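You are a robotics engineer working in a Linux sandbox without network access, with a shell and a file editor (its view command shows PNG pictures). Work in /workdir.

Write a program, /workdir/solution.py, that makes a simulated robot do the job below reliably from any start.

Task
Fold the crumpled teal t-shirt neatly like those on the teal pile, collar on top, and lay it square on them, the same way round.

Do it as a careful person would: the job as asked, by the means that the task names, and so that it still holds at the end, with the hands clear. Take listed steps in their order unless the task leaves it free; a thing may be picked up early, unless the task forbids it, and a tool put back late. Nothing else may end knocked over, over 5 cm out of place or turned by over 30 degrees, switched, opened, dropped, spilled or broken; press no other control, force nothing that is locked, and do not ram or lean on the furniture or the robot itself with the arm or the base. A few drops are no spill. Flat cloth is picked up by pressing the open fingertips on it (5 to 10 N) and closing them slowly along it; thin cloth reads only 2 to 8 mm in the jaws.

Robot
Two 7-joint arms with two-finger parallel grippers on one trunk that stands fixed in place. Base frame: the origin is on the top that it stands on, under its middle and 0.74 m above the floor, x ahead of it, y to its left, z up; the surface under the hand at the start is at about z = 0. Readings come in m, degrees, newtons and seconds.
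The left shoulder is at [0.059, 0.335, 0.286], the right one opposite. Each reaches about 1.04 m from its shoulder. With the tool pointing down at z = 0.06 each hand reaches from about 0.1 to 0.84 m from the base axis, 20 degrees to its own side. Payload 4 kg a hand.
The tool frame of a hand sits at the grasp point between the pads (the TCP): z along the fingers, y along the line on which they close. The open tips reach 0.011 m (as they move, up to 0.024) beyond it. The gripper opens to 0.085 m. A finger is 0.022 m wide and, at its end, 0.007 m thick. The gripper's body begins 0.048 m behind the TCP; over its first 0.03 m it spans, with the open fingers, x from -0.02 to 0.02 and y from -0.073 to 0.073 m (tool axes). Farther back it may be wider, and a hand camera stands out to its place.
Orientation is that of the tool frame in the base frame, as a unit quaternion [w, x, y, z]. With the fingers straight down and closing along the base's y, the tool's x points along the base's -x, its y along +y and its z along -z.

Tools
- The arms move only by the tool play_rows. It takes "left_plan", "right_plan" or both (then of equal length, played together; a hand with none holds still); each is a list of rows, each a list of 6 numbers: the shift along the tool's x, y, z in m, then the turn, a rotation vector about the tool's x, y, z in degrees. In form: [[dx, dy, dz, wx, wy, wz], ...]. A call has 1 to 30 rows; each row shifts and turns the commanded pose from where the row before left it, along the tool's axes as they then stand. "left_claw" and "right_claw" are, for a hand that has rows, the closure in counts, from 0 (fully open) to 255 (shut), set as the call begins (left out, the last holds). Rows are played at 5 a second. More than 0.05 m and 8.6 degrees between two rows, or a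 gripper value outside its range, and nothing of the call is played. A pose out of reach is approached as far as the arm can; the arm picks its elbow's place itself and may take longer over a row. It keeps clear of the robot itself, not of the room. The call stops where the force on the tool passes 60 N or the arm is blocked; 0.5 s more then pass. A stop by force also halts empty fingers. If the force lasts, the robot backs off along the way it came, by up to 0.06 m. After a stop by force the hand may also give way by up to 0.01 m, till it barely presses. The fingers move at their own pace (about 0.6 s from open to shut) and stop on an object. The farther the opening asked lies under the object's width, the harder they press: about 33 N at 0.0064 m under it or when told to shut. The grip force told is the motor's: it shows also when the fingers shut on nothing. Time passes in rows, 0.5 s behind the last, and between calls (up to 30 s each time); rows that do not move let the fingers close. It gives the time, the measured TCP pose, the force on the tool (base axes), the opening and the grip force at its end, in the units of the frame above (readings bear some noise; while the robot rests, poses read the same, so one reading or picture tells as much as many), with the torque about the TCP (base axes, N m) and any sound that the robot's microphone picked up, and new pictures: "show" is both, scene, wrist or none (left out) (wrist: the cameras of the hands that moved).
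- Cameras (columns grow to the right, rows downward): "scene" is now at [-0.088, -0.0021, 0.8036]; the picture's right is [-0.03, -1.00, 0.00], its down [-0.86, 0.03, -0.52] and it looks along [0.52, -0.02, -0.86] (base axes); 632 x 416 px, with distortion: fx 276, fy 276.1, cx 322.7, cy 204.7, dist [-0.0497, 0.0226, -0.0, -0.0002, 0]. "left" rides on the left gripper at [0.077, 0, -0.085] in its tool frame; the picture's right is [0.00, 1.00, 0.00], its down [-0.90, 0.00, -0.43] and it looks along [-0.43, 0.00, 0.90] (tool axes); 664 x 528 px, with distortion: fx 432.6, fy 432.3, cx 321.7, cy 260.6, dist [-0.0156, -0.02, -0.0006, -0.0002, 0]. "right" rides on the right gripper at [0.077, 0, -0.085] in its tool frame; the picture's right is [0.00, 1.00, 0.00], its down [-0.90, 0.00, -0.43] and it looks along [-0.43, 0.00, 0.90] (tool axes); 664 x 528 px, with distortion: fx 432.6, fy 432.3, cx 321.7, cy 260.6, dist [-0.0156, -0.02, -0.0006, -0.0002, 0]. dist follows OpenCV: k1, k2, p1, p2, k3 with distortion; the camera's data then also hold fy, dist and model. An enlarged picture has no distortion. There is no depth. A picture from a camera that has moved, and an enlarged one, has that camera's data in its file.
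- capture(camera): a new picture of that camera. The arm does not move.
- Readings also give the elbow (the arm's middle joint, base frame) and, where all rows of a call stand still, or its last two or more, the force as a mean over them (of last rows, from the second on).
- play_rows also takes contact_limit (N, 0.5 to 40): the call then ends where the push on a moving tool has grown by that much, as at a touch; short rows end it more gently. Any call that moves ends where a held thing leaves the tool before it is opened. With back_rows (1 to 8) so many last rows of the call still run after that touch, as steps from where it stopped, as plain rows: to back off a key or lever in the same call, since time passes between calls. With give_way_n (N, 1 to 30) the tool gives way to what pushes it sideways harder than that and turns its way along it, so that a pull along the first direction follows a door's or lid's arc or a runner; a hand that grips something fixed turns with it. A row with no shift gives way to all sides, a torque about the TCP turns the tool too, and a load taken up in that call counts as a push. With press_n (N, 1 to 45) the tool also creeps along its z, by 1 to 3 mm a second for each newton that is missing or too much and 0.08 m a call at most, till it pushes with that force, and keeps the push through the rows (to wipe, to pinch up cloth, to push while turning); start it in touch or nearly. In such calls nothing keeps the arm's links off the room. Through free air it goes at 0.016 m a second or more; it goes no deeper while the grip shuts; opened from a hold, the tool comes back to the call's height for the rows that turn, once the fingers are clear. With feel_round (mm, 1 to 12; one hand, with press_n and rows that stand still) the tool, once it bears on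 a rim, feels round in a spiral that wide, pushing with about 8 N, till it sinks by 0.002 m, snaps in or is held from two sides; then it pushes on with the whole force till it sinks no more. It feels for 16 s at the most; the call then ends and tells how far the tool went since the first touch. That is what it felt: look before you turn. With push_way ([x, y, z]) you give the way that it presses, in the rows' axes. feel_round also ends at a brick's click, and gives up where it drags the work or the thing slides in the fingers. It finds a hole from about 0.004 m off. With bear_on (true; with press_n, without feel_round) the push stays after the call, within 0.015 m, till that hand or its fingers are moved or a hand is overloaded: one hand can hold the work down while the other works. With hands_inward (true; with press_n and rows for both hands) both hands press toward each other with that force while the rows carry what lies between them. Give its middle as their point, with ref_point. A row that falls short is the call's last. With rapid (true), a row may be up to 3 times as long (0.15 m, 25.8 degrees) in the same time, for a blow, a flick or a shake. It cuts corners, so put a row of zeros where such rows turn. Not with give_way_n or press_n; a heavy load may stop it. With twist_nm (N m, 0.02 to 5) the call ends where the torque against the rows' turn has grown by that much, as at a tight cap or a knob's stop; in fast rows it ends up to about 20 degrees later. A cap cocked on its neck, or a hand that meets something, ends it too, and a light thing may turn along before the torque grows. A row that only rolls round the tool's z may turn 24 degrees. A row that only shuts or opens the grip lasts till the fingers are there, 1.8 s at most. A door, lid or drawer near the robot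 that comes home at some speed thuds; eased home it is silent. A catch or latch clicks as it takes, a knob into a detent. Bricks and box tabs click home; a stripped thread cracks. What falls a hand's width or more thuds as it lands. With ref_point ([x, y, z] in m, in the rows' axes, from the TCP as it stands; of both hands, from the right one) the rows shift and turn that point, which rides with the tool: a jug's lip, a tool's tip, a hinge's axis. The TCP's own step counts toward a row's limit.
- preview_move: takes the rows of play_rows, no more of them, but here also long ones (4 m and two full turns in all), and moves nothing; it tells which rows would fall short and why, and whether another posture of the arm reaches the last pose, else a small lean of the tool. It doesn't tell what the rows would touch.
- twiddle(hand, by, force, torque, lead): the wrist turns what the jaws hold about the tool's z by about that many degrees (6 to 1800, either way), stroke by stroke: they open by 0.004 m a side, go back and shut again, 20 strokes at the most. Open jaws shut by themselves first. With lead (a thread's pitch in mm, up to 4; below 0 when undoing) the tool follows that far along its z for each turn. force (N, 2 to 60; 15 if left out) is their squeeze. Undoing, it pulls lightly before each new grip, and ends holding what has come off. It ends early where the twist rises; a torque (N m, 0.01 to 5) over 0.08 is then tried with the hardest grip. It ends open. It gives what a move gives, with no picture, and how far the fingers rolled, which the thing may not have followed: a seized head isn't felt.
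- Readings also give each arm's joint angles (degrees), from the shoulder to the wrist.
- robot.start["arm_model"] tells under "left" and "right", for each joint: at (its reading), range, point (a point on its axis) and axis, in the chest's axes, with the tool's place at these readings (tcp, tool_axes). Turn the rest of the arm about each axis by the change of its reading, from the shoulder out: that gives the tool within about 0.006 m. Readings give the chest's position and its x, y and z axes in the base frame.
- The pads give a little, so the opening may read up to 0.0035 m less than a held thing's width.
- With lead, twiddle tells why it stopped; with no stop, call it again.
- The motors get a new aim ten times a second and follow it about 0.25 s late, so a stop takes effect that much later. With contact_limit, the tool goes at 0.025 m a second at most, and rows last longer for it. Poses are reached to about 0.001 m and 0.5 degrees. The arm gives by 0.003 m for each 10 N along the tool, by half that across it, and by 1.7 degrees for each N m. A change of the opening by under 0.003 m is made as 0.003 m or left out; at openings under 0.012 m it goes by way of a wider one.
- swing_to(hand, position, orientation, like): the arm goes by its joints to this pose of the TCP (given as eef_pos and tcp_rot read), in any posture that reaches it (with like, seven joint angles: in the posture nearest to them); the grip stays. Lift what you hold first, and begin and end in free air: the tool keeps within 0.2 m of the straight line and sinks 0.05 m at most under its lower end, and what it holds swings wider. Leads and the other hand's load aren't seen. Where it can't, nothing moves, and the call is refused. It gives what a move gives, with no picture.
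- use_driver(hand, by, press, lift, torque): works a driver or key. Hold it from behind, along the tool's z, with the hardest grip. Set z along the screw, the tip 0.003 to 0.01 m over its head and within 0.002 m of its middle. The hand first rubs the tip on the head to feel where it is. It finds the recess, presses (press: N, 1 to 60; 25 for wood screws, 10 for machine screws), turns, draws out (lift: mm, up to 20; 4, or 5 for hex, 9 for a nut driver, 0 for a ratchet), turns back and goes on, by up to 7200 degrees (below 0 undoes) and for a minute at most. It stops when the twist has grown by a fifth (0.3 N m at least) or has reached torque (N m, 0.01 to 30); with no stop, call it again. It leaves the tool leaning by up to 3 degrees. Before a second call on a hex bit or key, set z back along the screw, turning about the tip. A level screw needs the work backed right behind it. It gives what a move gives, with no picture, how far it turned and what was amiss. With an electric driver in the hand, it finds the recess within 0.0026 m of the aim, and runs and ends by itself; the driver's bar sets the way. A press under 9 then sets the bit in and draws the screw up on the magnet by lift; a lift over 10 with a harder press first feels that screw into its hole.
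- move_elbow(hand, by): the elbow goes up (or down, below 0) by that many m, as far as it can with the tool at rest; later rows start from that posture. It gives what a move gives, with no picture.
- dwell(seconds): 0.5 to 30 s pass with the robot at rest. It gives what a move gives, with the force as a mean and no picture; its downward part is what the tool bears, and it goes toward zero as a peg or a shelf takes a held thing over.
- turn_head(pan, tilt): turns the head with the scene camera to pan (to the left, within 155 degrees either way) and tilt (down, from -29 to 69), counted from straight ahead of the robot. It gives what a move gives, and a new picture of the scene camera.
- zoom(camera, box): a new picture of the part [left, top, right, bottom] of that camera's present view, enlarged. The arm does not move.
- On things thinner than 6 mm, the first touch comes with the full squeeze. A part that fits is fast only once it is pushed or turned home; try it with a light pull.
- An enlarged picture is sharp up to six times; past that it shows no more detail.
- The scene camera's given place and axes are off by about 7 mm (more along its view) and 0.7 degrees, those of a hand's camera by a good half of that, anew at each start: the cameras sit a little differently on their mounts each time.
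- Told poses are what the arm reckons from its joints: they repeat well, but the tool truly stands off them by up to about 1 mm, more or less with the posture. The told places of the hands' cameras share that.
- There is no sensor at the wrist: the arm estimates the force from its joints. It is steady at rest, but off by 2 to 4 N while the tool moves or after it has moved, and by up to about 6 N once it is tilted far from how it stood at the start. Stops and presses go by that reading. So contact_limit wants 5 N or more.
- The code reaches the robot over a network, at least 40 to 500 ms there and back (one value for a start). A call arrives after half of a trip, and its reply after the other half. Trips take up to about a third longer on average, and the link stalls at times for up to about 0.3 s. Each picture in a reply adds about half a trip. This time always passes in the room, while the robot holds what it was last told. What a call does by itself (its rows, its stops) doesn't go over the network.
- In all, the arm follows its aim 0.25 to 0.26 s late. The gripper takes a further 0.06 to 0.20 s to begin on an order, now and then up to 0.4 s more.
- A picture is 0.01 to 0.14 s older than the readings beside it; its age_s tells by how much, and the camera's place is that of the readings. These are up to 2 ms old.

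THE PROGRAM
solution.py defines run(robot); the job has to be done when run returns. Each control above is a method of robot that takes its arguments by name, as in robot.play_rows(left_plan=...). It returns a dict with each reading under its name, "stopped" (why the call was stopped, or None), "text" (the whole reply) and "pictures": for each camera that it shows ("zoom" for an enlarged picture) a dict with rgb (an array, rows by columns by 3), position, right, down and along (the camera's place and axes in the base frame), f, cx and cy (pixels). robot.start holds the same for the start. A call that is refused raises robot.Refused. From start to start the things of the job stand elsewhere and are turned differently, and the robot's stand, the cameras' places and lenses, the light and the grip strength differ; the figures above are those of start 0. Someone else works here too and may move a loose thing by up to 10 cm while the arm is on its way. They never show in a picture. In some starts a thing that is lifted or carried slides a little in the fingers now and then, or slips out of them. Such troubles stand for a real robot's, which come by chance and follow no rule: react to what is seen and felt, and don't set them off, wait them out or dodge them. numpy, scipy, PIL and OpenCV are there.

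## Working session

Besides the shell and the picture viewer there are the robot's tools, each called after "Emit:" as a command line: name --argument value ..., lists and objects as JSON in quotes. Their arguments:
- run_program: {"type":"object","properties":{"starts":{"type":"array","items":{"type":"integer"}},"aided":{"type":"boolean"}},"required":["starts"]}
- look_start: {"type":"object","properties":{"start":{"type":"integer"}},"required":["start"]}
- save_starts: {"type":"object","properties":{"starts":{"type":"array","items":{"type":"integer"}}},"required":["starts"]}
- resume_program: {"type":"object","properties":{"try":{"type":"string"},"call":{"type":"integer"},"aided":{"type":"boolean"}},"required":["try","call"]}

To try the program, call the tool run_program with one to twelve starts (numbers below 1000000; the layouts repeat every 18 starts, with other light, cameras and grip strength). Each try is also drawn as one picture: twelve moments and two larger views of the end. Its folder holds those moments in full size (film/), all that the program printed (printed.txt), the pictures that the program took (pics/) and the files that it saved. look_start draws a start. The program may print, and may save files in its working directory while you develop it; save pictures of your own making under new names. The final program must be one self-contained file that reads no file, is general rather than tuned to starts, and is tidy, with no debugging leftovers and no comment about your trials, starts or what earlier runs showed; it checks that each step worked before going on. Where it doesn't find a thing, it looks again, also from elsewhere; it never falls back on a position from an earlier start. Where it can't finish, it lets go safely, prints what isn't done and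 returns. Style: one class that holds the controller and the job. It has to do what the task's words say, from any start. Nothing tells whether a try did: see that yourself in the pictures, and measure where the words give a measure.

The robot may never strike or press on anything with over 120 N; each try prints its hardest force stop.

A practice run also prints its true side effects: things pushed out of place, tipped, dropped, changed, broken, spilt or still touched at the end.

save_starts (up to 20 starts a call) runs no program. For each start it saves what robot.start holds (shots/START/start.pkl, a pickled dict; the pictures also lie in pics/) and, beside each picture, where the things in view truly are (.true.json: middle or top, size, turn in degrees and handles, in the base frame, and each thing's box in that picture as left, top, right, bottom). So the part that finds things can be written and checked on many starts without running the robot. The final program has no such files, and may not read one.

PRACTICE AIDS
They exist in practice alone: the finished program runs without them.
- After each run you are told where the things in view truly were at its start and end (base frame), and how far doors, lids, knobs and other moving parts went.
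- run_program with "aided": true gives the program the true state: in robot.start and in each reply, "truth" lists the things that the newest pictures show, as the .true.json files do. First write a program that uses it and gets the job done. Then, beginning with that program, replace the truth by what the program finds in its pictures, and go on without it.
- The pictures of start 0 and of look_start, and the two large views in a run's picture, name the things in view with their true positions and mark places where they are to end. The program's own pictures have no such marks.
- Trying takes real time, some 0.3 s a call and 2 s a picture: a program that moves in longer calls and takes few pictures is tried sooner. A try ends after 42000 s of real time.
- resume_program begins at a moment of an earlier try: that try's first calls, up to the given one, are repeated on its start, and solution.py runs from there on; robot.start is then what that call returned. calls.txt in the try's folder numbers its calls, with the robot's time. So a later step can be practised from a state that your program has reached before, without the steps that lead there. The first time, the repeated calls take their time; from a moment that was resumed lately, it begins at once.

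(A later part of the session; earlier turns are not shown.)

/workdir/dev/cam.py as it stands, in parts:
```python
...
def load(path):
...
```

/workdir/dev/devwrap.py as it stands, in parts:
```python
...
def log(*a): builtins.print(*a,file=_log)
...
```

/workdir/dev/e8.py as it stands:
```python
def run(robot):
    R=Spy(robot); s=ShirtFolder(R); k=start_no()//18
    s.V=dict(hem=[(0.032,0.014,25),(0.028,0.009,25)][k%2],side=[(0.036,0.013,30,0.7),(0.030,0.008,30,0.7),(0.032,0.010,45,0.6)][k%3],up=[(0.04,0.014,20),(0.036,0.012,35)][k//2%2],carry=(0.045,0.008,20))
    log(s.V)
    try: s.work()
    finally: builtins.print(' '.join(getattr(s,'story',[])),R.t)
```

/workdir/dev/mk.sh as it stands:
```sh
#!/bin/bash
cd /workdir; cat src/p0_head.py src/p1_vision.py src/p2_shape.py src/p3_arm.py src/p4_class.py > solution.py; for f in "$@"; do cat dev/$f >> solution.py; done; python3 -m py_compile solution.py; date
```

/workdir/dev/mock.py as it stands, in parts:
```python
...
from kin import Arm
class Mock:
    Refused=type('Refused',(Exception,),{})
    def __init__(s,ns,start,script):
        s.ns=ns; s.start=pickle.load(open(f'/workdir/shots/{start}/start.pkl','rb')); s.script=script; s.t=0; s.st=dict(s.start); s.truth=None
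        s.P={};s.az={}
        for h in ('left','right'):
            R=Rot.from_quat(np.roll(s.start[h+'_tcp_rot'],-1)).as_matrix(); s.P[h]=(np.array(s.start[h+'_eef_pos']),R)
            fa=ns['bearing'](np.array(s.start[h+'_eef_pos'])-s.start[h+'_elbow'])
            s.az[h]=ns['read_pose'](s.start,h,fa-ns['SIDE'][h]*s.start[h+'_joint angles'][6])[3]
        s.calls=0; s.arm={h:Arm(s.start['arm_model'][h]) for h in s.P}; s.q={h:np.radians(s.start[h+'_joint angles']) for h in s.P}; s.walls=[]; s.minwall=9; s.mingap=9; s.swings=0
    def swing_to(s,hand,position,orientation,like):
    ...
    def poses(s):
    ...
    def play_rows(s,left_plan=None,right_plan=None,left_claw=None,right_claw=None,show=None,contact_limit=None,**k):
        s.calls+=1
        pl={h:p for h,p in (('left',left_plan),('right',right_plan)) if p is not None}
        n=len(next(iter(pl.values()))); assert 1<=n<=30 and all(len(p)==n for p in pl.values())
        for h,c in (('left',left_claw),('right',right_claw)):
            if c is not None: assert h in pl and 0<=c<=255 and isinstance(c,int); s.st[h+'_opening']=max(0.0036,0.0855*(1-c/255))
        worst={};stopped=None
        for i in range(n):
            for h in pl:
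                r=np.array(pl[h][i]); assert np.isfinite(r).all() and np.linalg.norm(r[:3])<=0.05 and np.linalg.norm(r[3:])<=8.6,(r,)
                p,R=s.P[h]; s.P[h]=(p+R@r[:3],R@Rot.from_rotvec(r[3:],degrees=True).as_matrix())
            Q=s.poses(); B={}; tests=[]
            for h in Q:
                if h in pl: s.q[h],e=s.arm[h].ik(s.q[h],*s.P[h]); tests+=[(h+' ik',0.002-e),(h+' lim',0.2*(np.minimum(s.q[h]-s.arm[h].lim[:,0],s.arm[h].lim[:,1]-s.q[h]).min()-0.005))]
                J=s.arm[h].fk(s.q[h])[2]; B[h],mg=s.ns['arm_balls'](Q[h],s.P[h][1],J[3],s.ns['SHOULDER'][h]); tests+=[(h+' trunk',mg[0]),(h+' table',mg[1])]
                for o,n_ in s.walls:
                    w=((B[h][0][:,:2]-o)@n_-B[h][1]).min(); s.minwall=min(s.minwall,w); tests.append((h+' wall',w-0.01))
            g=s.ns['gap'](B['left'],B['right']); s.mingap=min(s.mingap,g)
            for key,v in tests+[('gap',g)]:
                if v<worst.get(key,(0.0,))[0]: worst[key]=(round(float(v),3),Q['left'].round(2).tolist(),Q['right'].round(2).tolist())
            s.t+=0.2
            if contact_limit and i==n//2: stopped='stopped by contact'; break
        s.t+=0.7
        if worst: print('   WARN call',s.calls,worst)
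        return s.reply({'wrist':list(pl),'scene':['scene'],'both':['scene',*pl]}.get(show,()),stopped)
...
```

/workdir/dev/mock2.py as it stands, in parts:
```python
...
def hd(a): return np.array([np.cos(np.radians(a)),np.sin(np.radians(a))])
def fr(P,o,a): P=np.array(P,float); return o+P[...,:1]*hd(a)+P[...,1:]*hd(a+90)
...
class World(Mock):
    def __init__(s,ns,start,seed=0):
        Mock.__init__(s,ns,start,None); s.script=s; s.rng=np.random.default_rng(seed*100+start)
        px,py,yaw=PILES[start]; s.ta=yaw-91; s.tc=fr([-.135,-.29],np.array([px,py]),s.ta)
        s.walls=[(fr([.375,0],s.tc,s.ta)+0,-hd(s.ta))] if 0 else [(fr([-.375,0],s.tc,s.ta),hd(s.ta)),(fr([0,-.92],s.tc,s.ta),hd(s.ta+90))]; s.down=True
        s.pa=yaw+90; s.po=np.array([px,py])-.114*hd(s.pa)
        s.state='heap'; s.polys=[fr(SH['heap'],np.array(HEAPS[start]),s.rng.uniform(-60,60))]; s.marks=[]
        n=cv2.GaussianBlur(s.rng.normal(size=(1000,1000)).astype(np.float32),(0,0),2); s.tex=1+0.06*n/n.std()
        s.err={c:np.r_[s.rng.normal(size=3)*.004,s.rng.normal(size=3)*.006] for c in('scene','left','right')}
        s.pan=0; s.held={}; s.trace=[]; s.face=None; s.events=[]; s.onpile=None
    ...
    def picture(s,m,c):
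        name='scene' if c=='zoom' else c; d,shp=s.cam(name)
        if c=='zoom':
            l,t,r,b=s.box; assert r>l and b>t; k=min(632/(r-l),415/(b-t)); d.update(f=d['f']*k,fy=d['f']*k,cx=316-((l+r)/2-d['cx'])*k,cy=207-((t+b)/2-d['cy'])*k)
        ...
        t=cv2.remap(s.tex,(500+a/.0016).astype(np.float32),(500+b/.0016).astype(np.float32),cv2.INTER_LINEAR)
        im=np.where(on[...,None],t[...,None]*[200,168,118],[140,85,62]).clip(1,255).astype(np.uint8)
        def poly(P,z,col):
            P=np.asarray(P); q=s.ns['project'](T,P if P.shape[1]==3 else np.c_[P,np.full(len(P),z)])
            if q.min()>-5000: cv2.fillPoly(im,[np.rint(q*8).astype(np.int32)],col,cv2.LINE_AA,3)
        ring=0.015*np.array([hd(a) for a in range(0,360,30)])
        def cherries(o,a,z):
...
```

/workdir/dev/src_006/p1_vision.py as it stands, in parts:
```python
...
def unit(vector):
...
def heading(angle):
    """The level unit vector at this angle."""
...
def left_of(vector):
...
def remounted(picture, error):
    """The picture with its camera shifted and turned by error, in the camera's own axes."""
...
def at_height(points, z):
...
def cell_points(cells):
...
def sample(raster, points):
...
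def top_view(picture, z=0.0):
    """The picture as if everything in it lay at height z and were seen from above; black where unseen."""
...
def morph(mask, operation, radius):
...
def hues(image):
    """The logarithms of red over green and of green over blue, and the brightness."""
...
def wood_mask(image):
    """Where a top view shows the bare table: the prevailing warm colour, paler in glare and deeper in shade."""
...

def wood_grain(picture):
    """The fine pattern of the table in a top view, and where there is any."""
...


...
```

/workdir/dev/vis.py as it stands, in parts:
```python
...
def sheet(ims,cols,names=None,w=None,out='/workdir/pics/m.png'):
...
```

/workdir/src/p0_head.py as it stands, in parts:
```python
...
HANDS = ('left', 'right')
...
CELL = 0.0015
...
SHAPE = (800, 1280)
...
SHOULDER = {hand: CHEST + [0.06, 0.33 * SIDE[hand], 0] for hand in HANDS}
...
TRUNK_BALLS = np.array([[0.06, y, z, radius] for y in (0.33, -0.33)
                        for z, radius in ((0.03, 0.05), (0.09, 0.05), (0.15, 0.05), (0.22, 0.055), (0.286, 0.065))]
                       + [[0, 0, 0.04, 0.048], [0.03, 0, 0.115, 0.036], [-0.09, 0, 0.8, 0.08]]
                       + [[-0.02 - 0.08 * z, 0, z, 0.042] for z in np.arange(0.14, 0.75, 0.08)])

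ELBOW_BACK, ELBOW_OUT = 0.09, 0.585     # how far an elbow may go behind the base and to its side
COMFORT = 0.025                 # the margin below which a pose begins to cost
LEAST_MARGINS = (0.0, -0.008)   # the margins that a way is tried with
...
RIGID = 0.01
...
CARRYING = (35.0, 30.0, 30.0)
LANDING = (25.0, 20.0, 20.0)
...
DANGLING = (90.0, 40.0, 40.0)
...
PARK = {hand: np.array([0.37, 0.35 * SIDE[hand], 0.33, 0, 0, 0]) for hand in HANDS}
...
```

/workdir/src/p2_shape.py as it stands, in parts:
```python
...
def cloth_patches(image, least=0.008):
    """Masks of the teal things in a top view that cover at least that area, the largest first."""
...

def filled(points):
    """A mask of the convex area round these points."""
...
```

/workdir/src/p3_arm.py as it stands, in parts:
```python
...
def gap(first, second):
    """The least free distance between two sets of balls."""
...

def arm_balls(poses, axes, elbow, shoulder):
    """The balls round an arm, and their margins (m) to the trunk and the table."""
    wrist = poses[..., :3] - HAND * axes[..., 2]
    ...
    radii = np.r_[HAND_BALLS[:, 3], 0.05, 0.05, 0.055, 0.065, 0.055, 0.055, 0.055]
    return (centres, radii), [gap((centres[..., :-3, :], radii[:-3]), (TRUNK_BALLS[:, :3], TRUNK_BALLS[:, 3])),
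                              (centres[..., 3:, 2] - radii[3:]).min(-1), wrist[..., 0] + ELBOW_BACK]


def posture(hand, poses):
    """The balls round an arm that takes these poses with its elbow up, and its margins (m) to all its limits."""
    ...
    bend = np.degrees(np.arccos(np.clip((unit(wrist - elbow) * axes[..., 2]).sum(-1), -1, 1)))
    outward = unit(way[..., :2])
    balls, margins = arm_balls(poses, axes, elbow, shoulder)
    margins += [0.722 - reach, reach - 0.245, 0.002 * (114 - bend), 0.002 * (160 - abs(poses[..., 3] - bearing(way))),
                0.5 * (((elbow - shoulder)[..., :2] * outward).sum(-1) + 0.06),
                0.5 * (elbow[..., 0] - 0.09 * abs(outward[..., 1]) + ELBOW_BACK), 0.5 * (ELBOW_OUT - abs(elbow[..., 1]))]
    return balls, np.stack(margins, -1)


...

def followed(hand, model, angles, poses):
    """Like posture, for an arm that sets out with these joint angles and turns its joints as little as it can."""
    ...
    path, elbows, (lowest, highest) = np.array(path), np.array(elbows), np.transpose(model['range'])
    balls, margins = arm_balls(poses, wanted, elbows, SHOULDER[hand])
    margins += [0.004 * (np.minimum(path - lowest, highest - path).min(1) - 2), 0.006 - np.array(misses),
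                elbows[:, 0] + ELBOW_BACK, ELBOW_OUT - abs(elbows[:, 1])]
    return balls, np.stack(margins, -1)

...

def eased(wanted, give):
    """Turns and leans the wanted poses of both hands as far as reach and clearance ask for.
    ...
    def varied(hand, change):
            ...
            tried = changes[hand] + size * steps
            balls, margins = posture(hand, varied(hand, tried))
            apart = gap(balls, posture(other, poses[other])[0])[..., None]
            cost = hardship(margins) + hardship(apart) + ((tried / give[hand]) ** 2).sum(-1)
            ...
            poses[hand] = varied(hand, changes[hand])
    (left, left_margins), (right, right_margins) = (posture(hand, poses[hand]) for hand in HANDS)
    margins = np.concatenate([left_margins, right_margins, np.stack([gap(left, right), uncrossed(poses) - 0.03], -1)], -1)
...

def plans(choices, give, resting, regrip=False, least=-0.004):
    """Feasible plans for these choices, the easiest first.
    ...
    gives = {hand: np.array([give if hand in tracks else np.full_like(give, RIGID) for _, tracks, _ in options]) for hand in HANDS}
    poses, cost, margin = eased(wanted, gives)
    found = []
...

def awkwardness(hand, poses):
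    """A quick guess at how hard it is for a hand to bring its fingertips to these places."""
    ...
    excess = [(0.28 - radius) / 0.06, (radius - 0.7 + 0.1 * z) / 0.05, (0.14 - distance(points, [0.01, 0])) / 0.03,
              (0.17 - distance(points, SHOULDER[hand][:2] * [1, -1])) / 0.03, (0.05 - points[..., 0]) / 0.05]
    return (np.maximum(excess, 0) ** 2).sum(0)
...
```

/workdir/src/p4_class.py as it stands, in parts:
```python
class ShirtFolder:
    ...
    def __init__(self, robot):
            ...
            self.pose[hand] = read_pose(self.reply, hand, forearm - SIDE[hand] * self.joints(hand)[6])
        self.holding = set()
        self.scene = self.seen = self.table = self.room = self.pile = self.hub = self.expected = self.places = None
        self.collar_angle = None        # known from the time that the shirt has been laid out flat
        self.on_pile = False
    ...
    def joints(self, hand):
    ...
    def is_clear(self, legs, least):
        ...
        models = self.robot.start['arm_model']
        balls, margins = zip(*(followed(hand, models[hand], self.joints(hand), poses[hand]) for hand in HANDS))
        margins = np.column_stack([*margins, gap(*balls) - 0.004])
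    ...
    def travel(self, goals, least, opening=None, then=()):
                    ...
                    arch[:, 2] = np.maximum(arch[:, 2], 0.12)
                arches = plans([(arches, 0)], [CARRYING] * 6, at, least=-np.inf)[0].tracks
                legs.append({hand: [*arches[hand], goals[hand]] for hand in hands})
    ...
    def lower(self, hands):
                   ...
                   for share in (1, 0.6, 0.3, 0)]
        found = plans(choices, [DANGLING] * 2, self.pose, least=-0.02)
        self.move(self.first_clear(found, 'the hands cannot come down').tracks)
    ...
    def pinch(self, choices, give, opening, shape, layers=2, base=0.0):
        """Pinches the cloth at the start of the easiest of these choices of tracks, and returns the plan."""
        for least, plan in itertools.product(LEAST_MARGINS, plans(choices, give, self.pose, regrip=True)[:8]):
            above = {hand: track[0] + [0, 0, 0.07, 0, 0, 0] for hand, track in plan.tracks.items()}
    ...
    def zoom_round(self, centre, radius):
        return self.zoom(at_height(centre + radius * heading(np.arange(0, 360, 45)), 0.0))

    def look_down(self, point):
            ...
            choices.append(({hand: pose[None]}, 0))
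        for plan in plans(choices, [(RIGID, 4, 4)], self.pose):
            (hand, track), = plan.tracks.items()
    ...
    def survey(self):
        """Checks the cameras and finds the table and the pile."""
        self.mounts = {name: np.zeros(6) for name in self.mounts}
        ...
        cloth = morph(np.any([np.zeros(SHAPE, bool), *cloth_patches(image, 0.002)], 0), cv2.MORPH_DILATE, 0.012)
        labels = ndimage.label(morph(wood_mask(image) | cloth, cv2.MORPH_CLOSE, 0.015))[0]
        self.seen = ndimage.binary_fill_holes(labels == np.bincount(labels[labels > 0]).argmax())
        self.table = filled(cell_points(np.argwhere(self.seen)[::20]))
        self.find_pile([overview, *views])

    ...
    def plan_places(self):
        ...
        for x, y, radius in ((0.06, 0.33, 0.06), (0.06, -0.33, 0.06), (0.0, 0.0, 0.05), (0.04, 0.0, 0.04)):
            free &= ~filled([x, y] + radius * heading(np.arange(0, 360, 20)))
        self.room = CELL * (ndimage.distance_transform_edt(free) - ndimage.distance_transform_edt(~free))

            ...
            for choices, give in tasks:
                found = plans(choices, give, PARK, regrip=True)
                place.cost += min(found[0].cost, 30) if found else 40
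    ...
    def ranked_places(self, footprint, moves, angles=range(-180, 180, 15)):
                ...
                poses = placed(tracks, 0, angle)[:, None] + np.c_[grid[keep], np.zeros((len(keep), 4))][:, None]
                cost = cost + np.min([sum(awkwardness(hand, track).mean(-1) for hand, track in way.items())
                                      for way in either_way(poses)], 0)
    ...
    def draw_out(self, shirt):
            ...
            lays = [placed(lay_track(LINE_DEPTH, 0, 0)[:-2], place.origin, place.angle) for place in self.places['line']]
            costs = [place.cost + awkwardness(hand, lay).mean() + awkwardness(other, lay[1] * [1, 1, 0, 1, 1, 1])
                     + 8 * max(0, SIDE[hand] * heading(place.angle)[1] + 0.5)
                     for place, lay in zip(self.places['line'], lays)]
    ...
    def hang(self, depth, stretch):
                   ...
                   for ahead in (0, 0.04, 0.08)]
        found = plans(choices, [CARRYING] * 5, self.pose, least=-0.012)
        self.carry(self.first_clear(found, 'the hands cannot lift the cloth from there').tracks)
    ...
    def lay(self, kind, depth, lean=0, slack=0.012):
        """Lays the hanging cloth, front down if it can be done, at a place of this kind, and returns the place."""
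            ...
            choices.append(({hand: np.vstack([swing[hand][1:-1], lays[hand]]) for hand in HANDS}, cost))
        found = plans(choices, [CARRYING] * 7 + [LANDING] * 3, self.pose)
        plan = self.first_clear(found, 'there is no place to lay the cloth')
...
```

View /workdir/pics/m.png

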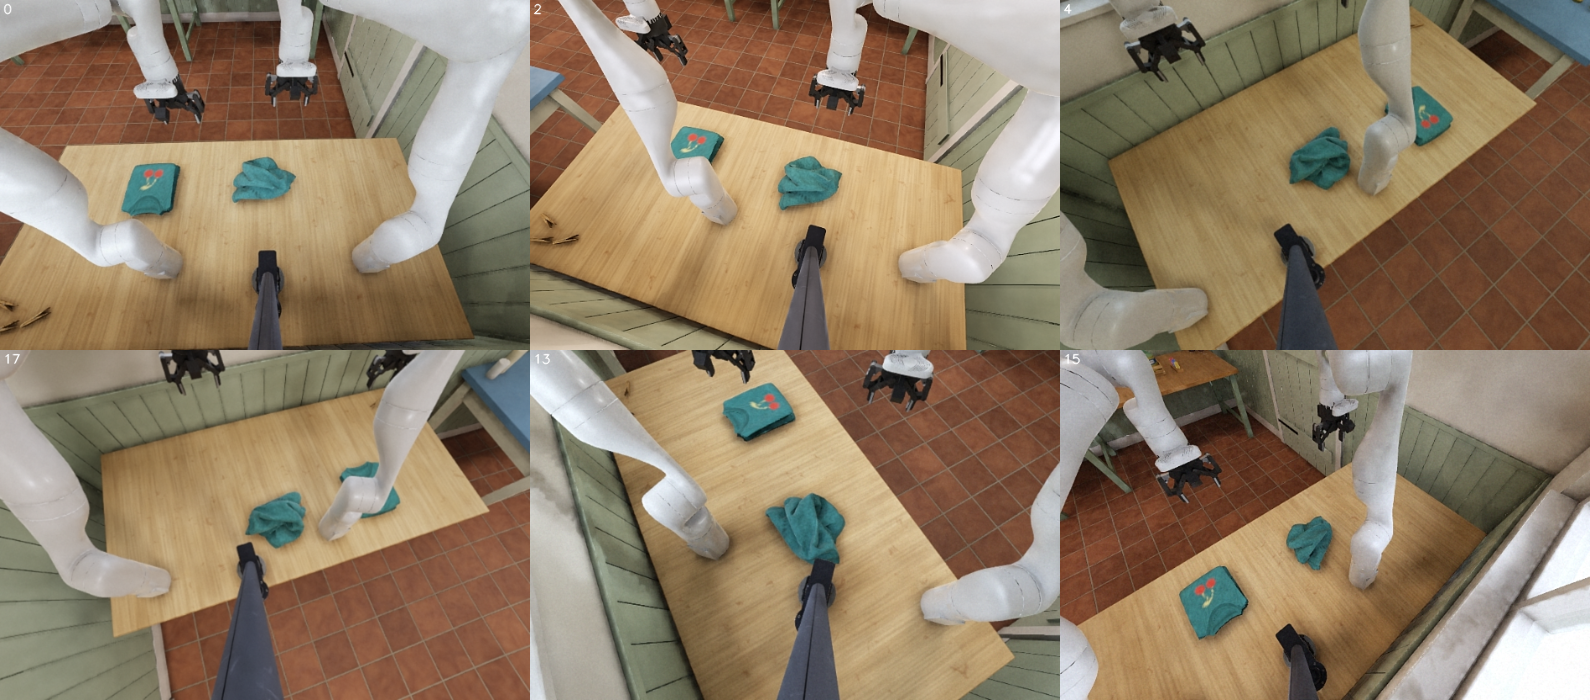

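```bash
cd /workdir; python3 - <<'E'
def sub(path,old,new,n=1):
    s=open(path).read(); assert s.count(old)==n,(path,old,s.count(old)); open(path,'w').write(s.replace(old,new))
sub('src/p0_head.py',"ELBOW_BACK, ELBOW_OUT = 0.09, 0.585     # how far an elbow may go behind the base and to its side\n","")
sub('src/p1_vision.py','''def wood_grain(picture):''','''def floor_mask(image, table):
    """Where a top view shows the floor, which is a good deal redder than the table."""
    red, yellow, bright = hues(image)
    like = (red > np.median(red[table]) + 0.2) & (yellow > 0.1) & (bright > 12)
    return morph(morph(like, cv2.MORPH_CLOSE, 0.009), cv2.MORPH_OPEN, 0.025)


def largest_part(mask):
    labels = ndimage.label(morph(mask, cv2.MORPH_CLOSE, 0.015))[0]
    return ndimage.binary_fill_holes(labels == np.bincount(labels[labels > 0]).argmax())


def depth_in(mask):
    """How far each cell lies inside a mask; below 0 outside."""
    return CELL * (ndimage.distance_transform_edt(mask) - ndimage.distance_transform_edt(~mask))


def wood_grain(picture):''')
sub('src/p2_shape.py','''def filled(points):''','''def ring(centre, radius):
    return centre + radius * heading(np.arange(0, 360, 15))


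def filled(points):''')
A='src/p3_arm.py'
sub(A,'def arm_balls(poses, axes, elbow, shoulder):\n    """The balls round an arm, and their margins (m) to the trunk and the table."""','def arm_balls(poses, axes, elbow, shoulder, space):\n    """The balls round an arm, and their margins (m) to the trunk, the table and the bounds of the free space."""')
sub(A,"""    return (centres, radii), [gap((centres[..., :-3, :], radii[:-3]), (TRUNK_BALLS[:, :3], TRUNK_BALLS[:, 3])),
                              (centres[..., 3:, 2] - radii[3:]).min(-1), wrist[..., 0] + ELBOW_BACK]""",
"""    margins = [gap((centres[..., :-3, :], radii[:-3]), (TRUNK_BALLS[:, :3], TRUNK_BALLS[:, 3])),
               (centres[..., 3:, 2] - radii[3:]).min(-1), (sample(space, centres[..., :2]) - radii).min(-1) - 0.01]
    return (centres, radii), margins""")
sub(A,'def posture(hand, poses):','def posture(hand, poses, space):')
sub(A,"""    outward = unit(way[..., :2])
    balls, margins = arm_balls(poses, axes, elbow, shoulder)""","""    outward = unit(way[..., :2])
    swayed = np.min([sample(space, elbow[..., :2] + sway * left_of(outward)) for sway in (0.08, -0.08)], 0)
    balls, margins = arm_balls(poses, axes, elbow, shoulder, space)""")
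sub(A,"""                0.5 * (((elbow - shoulder)[..., :2] * outward).sum(-1) + 0.06),
                0.5 * (elbow[..., 0] - 0.09 * abs(outward[..., 1]) + ELBOW_BACK), 0.5 * (ELBOW_OUT - abs(elbow[..., 1]))]""",
"""                0.5 * (((elbow - shoulder)[..., :2] * outward).sum(-1) + 0.06), 0.5 * (swayed - 0.05)]""")
sub(A,'def followed(hand, model, angles, poses):','def followed(hand, poses, space, model, angles):')
sub(A,"arm_balls(poses, wanted, elbows, SHOULDER[hand])","arm_balls(poses, wanted, elbows, SHOULDER[hand], space)")
sub(A,""" 0.006 - np.array(misses),
                elbows[:, 0] + ELBOW_BACK, ELBOW_OUT - abs(elbows[:, 1])]""",""" 0.006 - np.array(misses)]""")
sub(A,'def eased(wanted, give):','def eased(wanted, give, space):')
sub(A,"posture(hand, varied(hand, tried))","posture(hand, varied(hand, tried), space)")
sub(A,"posture(other, poses[other])[0]","posture(other, poses[other], space)[0]")
sub(A,"(posture(hand, poses[hand]) for","(posture(hand, poses[hand], space) for")
sub(A,"def plans(choices, give, resting, regrip=False, least=-0.004):","def plans(choices, give, resting, space, regrip=False, least=-0.006):")
sub(A,"eased(wanted, gives)","eased(wanted, gives, space)")
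sub(A,"def awkwardness(hand, poses):","def awkwardness(hand, poses, space):")
sub(A,"(0.05 - points[..., 0]) / 0.05]","(0.05 - points[..., 0]) / 0.05,\n              (0.13 - sample(space, points)) / 0.03]")
P='src/p4_class.py'
sub(P,"        self.holding = set()\n","        self.holding = set()\n        self.space = np.ones(SHAPE)     # how far it is from each place to where a wall may stand\n")
sub(P,"followed(hand, models[hand], self.joints(hand), poses[hand])","followed(hand, poses[hand], self.space, models[hand], self.joints(hand))")
sub(P,"[CARRYING] * 6, at, least","[CARRYING] * 6, at, self.space, least")
sub(P,"[DANGLING] * 2, self.pose, least","[DANGLING] * 2, self.pose, self.space, least")
sub(P,"""        for least, plan in itertools.product(LEAST_MARGINS, plans(choices, give, self.pose, regrip=True)[:8]):""","""        found = plans(choices, give, self.pose, self.space, regrip=True)
        for least, plan in itertools.product(LEAST_MARGINS, found[:8]):""")
sub(P,"[(RIGID, 4, 4)], self.pose)","[(RIGID, 4, 4)], self.pose, self.space)")
sub(P,"plans(choices, give, PARK, regrip","plans(choices, give, PARK, self.space, regrip")
sub(P,"[CARRYING] * 5, self.pose, least","[CARRYING] * 5, self.pose, self.space, least")
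sub(P,"[LANDING] * 3, self.pose)","[LANDING] * 3, self.pose, self.space)")
sub(P,"awkwardness(hand, track).mean(-1)","awkwardness(hand, track, self.space).mean(-1)")
sub(P,"""            costs = [place.cost + awkwardness(hand, lay).mean() + awkwardness(other, lay[1] * [1, 1, 0, 1, 1, 1])
                     + 8""","""            costs = [place.cost + awkwardness(hand, lay, self.space).mean()
                     + awkwardness(other, lay[1] * [1, 1, 0, 1, 1, 1], self.space)
                     + 8""")
sub(P,"""        labels = ndimage.label(morph(wood_mask(image) | cloth, cv2.MORPH_CLOSE, 0.015))[0]
        self.seen = ndimage.binary_fill_holes(labels == np.bincount(labels[labels > 0]).argmax())
        self.table = filled(cell_points(np.argwhere(self.seen)[::20]))
""","""        self.seen = largest_part(wood_mask(image) | cloth)
        self.table = filled(cell_points(np.argwhere(self.seen)[::20]))
        unwalled = cell_points(np.argwhere(largest_part(self.seen | floor_mask(image, self.seen)))[::20])
        own = [ring(place[hand][:2], 0.17) for place in (SHOULDER, PARK) for hand in HANDS]
        self.space = depth_in(filled(np.vstack([unwalled, *own])))
""")
sub(P,'"""Checks the cameras and finds the table and the pile."""','"""Checks the cameras and finds the table, the free space round it and the pile."""')
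sub(P,"filled([x, y] + radius * heading(np.arange(0, 360, 20)))","filled(ring([x, y], radius))")
sub(P,"CELL * (ndimage.distance_transform_edt(free) - ndimage.distance_transform_edt(~free))","depth_in(free)")
sub(P,"at_height(centre + radius * heading(np.arange(0, 360, 45)), 0.0)","at_height(ring(centre, radius), 0.0)")
sub('dev/mock.py',"J[3],s.ns['SHOULDER'][h])","J[3],s.ns['SHOULDER'][h],ONES)")
sub('dev/mock.py',"class Mock:","ONES=np.ones((800,1280))\nclass Mock:")
M='dev/mock2.py'
sub(M,"s.walls=[(fr([.375,0],s.tc,s.ta)+0,-hd(s.ta))] if 0 else [","s.walls=[")
sub(M,"        im=np.where(on[...,None],t[...,None]*[200,168,118],[140,85,62]).clip(1,255).astype(np.uint8)\n","""        im=np.where(on[...,None],t[...,None]*[200,168,118],[140,85,62]).clip(1,255).astype(np.uint8)
        F=(T['position']-ray*(T['position'][2]+.74)/np.minimum(ray[...,2:],-1e-3))[...,:2]
        for o,n_ in s.walls: im[~on&((F-o)@n_<0)]=(125,135,95)
""")
E
cd dev; ./mk.sh devwrap.py e8.py; cat > t_space.py <<'E'
from vis import *
import pickle
ims=[];N=[]
for d in sorted(glob.glob(f'/workdir/runs/{sys.argv[1]}_start*')):
    f=sorted(glob.glob(d+'/pics/*_scene.png'))[2]; im=top_view(remounted(load(f),pickle.load(open(d+'/mounts.pkl','rb'))['scene']))
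    cloth=morph(np.any([np.zeros(SHAPE,bool),*cloth_patches(im,0.002)],0),cv2.MORPH_DILATE,0.012); seen=largest_part(wood_mask(im)|cloth)
    un=largest_part(seen|floor_mask(im,seen)); Z=filled(np.vstack([cell_points(np.argwhere(un)[::20])]+[ring(p[h][:2],.17) for p in(SHOULDER,PARK) for h in HANDS]))
    for m,c in((seen,(0,255,0)),(un,(0,0,255)),(Z,(255,255,0))): cv2.drawContours(im,cv2.findContours(m.astype(np.uint8),cv2.RETR_EXTERNAL,cv2.CHAIN_APPROX_NONE)[0],-1,c,4)
    ims.append(np.ascontiguousarray(im[::-1,::-1])); N.append(d.split('start')[1])
sheet(ims,4,N,400)
E
python3 t_space.py 006
```

```text
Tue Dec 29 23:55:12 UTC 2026
```

View /workdir/pics/m.png

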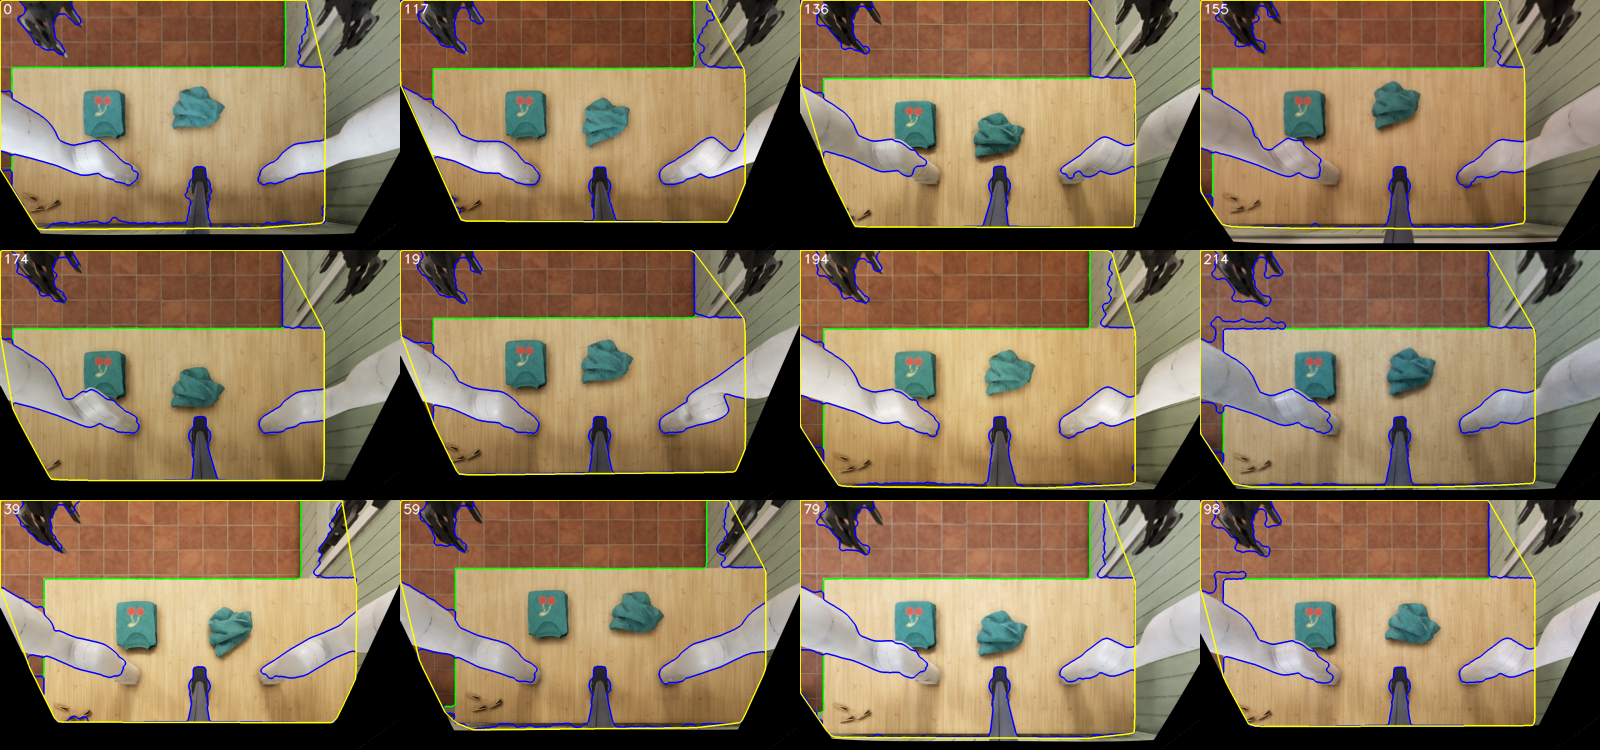

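```bash
cd /workdir/dev; cat > mall.sh <<'E'
#!/bin/bash
k=$1; shift; L=${@:-0 1 2 3 4 5 6 7 8 9 10 11 12 13 14 15 16 17}
echo $L | tr ' ' '\n' | OMP_NUM_THREADS=1 OPENBLAS_NUM_THREADS=1 xargs -P2 -I{} sh -c "timeout 400 python3 mock2.py $k {} > /tmp/o{}.txt 2>&1"
for l in $L; do grep -v 'The shirt lies' /tmp/o$l.txt | sed -e "s/('line'.*('flat'/ flat/" -e "s/('half'.*('put'/ put/" | cut -c1-260; echo "   notclear $(grep -c 'not clear' /tmp/m_start$((l+18*k))/log.txt)"; done
E
chmod +x mall.sh; ./mall.sh 0
```

```text
== layout 0
survey out tip cuff hem side side hem pile pile 196.4
  end done t=196 calls=79 cpu=25 wall=0.129 gap=0.019 swings=7  flat, [0.2, 0.21], -60)  put, 'left', [0.007, -0.0], 0, [0.44, 0.44, 0.06, -89.08, -20.0, -0.32])
   notclear 9
== layout 1
Starting this step again: the hands cannot reach the cloth there
Starting this step again: the hands cannot reach the cloth there
survey out tip cuff go cuff go out tip cuff hem side side hem pile pile 240.2
  end done t=240 calls=96 cpu=38 wall=0.133 gap=0.019 swings=10  flat, [0.39, 0.15], -105)  put, 'left', [0.007, 0.0], 0, [0.44, 0.35, 0.06, 90.98, -20.0, -0.34])
   notclear 78
/workdir/dev/mock2.py:103: RuntimeWarning: invalid value encountered in divide
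  A=np.mean([was[h][:2] for h in hs],0); B=np.mean([Q[h][:2] for h in hs],0); m=(A+B)/2; n=(A-B)/np.linalg.norm(A-B); m=m-0.0135*n; out=[]
== layout 2
Starting this step again: the hands cannot reach the cloth there
Starting this step again: the hands cannot reach the cloth there
Starting this step again: the hands cannot reach the cloth there
Starting this step again: the hands cannot reach the cloth there
Starting this step again: the hands cannot reach the cloth there
Starting this step again: the hands cannot reach the cloth there
Starting this step again: the hands cannot reach the cloth there
Starting this step again: the hands cannot reach the cloth there
Starting this step again: the hands cannot reach the cloth there
Starting this step again: the hands cannot reach the cloth there
Starting this step again: the hands cannot lift the cloth from there
survey out tip cuff hem side side go side go side go out tip cuff go cuff go out tip cuff go cuff go out tip cuff go cuff go out tip cuff go cuff go 298.8
Traceback (most recent call last):
  File "/workdir/solution.py", line 1358, in work
    if self.advance():
       ~~~~~~~~~~~~^^
  File "/workdir/solution.py", line 1351, in advance
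    self.spread(shirt)
    ~~~~~~~~~~~^^^^^^^
  File "/workdir/solution.py", line 1055, in spread
    self.spread_by_cuff(shirt, cuffs[0])
    ~~~~~~~~~~~~~~~~~~~^^^^^^^^^^^^^^^^^
  File "/workdir/solution.py", line 1411, in g
    r=f(self,*a,**k)
  File "/workdir/solution.py", line 1117, in spread_by_cuff
    self.hang(SPREAD_DEPTH, stretch=True)
    ~~~~~~~~~^^^^^^^^^^^^^^^^^^^^^^^^^^^^
  File "/workdir/solution.py", line 1161, in hang
    self.carry(self.first_clear(found, 'the hands cannot lift the cloth from there').tracks)
               ~~~~~~~~~~~~~~~~^^^^^^^^^^^^^^^^^^^^^^^^^^^^^^^^^^^^^^^^^^^^^^^^^^^^^
  File "/workdir/solution.py", line 724, in first_clear
    raise RuntimeError(trouble)
RuntimeError: the hands cannot lift the cloth from there

During handling of the above exception, another exception occurred:

Traceback (most recent call last):
  File "/workdir/dev/mock2.py", line 119, in <module>
    ns['run'](m); print('  end',m.state,f't={m.t:.0f} calls={m.calls} cpu={time.time()-t:.0f} wall={m.minwall:.3f} gap={m.mingap:.3f} swings={m.swings}',*m.events,sep=' ')
    ~~~~~~~~~^^^
  File "/workdir/solution.py", line 1430, in run
    try: s.work()
         ~~~~~~^^
  File "/workdir/solution.py", line 1366, in work
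    self.let_go()
    ~~~~~~~~~~~^^
  File "/workdir/solution.py", line 1411, in g
    r=f(self,*a,**k)
  File "/workdir/solution.py", line 771, in let_go
    self.set_jaws(hands, 0.05)
    ~~~~~~~~~~~~~^^^^^^^^^^^^^
  File "/workdir/solution.py", line 705, in set_jaws
    self.move({hand: [self.pose[hand]] for hand in hands}, opening=opening)
    ~~~~~~~~~^^^^^^^^^^^^^^^^^^^^^^^^^^^^^^^^^^^^^^^^^^^^^^^^^^^^^^^^^^^^^^
  File "/workdir/solution.py", line 683, in move
    self.reply = self.robot.play_rows(**rows, **options)
                 ~~~~~~~~~~~~~~~~~~~~^^^^^^^^^^^^^^^^^^^
  File "/workdir/solution.py", line 1390, in call
    r=getattr(s.r,name)(**k); s.n+=1; s.t=r.get('t',s.t)
  File "/workdir/dev/mock2.py", line 75, in play_rows
    if gone: s.release(gone,Q)
             ~~~~~~~~~^^^^^^^^
  File "/workdir/dev/mock2.py", line 112, in release
    s.polys=out; s.state={'flat':'half','half':'strip','strip':'packet'}[s.state]; s.fa=np.degrees(np.arctan2(-n[1],-n[0]))
                         ~~~~~~~~~~~~~~~~~~~~~~~~~~~~~~~~~~~~~~~~~~~~~~~^^^^^^^^^
KeyError: 'diag'
   notclear 220
== layout 3
   WARN call 56 {'left trunk': (-0.003, [0.29, -0.01, 0.01, -78.43, 29.39, 6.02], [0.44, -0.29, 0.01, -78.43, 19.97, 7.15])}
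   WARN call 57 {'left trunk': (-0.003, [0.29, -0.01, 0.01, -78.43, 29.39, 6.02], [0.44, -0.29, 0.01, -78.43, 19.97, 7.15])}
survey out tip cuff hem side side hem pile pile 213.9
  end done t=214 calls=83 cpu=27 wall=0.170 gap=0.020 swings=10  flat, [0.35, -0.31], 105)  put, 'left', [0.007, 0.0], 0, [0.39, 0.29, 0.06, 90.87, -20.0, -0.3])
   notclear 15
== layout 4
survey out tip cuff hem side side hem pile pile 221.1
  end done t=221 calls=82 cpu=24 wall=0.033 gap=0.021 swings=9  flat, [0.41, 0.18], -105)  put, 'right', [-0.007, 0.0], 0, [0.06, -0.64, 0.06, -89.04, 20.11, -6.67])
   notclear 18
== layout 5
survey out tip cuff hem side side hem pile pile 205.8
  end done t=206 calls=82 cpu=24 wall=0.143 gap=0.022 swings=10  flat, [0.18, -0.25], 45)  put, 'left', [0.006, 0.0], 0, [0.44, 0.25, 0.06, -89.01, -20.0, -0.34])
   notclear 6
== layout 6
Starting this step again: there is no place to lay the cloth
Starting this step again: there is no place to lay the cloth
Starting this step again: the hands cannot reach the cloth there
   WARN call 98 {'gap': (-0.001, [0.29, 0.11, 0.01, 84.8, 18.39, 3.92], [0.37, -0.19, 0.01, 87.8, 25.52, -12.99])}
   WARN call 99 {'gap': (-0.001, [0.29, 0.11, 0.01, 84.8, 18.39, 3.92], [0.37, -0.19, 0.01, 87.8, 25.52, -12.99])}
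survey out tip cuff hem go hem go out tip cuff hem side side go side hem pile pile 303.9
  end done t=304 calls=127 cpu=36 wall=0.193 gap=-0.001 swings=14  flat, [0.29, -0.19], 90)  put, 'left', [0.007, 0.0], 0, [0.39, 0.54, 0.06, 90.96, -20.0, -0.33])
   notclear 51
== layout 7
Starting this step again: the hands cannot reach the cloth there
Starting this step again: the hands cannot reach the cloth there
Starting this step again: the hands cannot reach the cloth there
survey out tip cuff hem side side go side go side go out tip cuff hem side side hem pile pile 310.3
  end done t=310 calls=123 cpu=37 wall=0.164 gap=0.020 swings=12  flat, [0.14, -0.21], 45)  put, 'left', [0.007, 0.0], 0, [0.39, 0.39, 0.06, -89.03, -20.0, -0.34])
   notclear 8
== layout 8
survey out tip cuff hem side side hem pile pile 200.1
  end done t=200 calls=78 cpu=26 wall=0.068 gap=0.009 swings=7  flat, [0.1, -0.02], -15)  put, 'left', [0.007, 0.0], 0, [0.39, 0.39, 0.06, 91.01, -20.0, -0.35])
   notclear 6
== layout 9
survey out tip cuff hem side side hem pile pile 200.1
  end done t=200 calls=82 cpu=25 wall=0.135 gap=0.020 swings=9  flat, [0.39, 0.15], -105)  put, 'left', [0.007, 0.0], 0, [0.44, 0.35, 0.06, 91.13, -20.0, -0.39])
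   notclear 6
== layout 10
Starting this step again: the hands cannot reach the cloth there
Starting this step again: the hands cannot reach the cloth there
Starting this step again: the hands cannot reach the cloth there
Starting this step again: the hands cannot reach the cloth there
Starting this step again: the hands cannot reach the cloth there
GUARD 202 330.9
survey out tip cuff hem side side go side go side go out tip cuff go cuff go out tip cuff hem side side hem pile 330.9
   notclear 69
== layout 11
survey out tip cuff hem side side hem pile pile 201.8
  end done t=202 calls=81 cpu=26 wall=0.113 gap=0.014 swings=9  flat, [0.2, 0.21], -60)  put, 'left', [0.007, 0.0], 0, [0.44, 0.44, 0.06, -89.08, -20.0, -0.32])
   notclear 9
== layout 12
   WARN call 55 {'left trunk': (-0.008, [0.23, -0.02, 0.05, 63.65, 22.32, 7.56], [0.39, -0.29, 0.05, -68.35, 13.44, 14.31])}
survey out tip cuff hem side side hem pile pile 212.9
  end done t=213 calls=81 cpu=27 wall=0.157 gap=0.017 swings=8  flat, [0.35, -0.31], 105)  put, 'left', [0.007, 0.0], 0, [0.39, 0.44, 0.06, 91.01, -20.0, -0.35])
   notclear 28
== layout 13
survey out tip cuff hem side side hem pile pile 207.8
  end done t=208 calls=85 cpu=26 wall=0.057 gap=0.021 swings=13  flat, [0.16, 0.24], -45)  put, 'left', [0.005, -0.005], 0, [0.63, 0.29, 0.06, 46.08, -14.41, 13.87])
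   notclear 0
== layout 14
Starting this step again: the hands cannot reach the cloth there
Starting this step again: the hands cannot reach the cloth there
survey out tip cuff go cuff go out tip cuff hem side side hem pile pile 242.3
  end done t=242 calls=96 cpu=36 wall=0.180 gap=0.019 swings=11  flat, [0.17, -0.21], 60)  put, 'left', [0.007, 0.0], 0, [0.39, 0.4, 0.06, -89.0, -20.0, -0.35])
   notclear 55
== layout 15
Starting this step again: there is no place to lay the cloth
Starting this step again: there is no place to lay the cloth
Starting this step again: the hands cannot reach the cloth there
Starting this step again: the hands cannot reach the cloth there
Starting this step again: the hands cannot reach the cloth there
GUARD 208 330.8
survey out tip cuff hem go hem go out tip cuff hem side side hem go hem go hem go out tip cuff 330.8
   notclear 1
== layout 16
Starting this step again: the hands cannot reach the cloth there
Starting this step again: the hands cannot reach the cloth there
Starting this step again: the hands cannot reach the cloth there
   WARN call 97 {'left trunk': (-0.003, [0.24, -0.03, 0.01, -72.64, 28.63, 8.95], [0.42, -0.28, 0.01, -72.64, 15.69, 10.14])}
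   WARN call 98 {'left trunk': (-0.003, [0.24, -0.03, 0.01, -72.64, 28.63, 8.95], [0.42, -0.28, 0.01, -72.64, 15.69, 10.14])}
survey out tip cuff hem side side go side go side go out tip cuff hem side side hem pile pile 318.1
  end done t=318 calls=125 cpu=39 wall=0.167 gap=0.018 swings=14  flat, [0.35, -0.3], 105)  put, 'left', [0.008, 0.0], 0, [0.39, 0.4, 0.06, 90.96, -20.0, -0.33])
   notclear 29
== layout 17
survey out tip cuff hem side side hem pile pile 213.4
  end done t=213 calls=81 cpu=25 wall=0.029 gap=0.010 swings=9  flat, [0.22, 0.2], -60)  put, 'right', [-0.007, -0.0], 0, [0.06, -0.55, 0.06, -89.06, 19.96, 2.33])
   notclear 4
```

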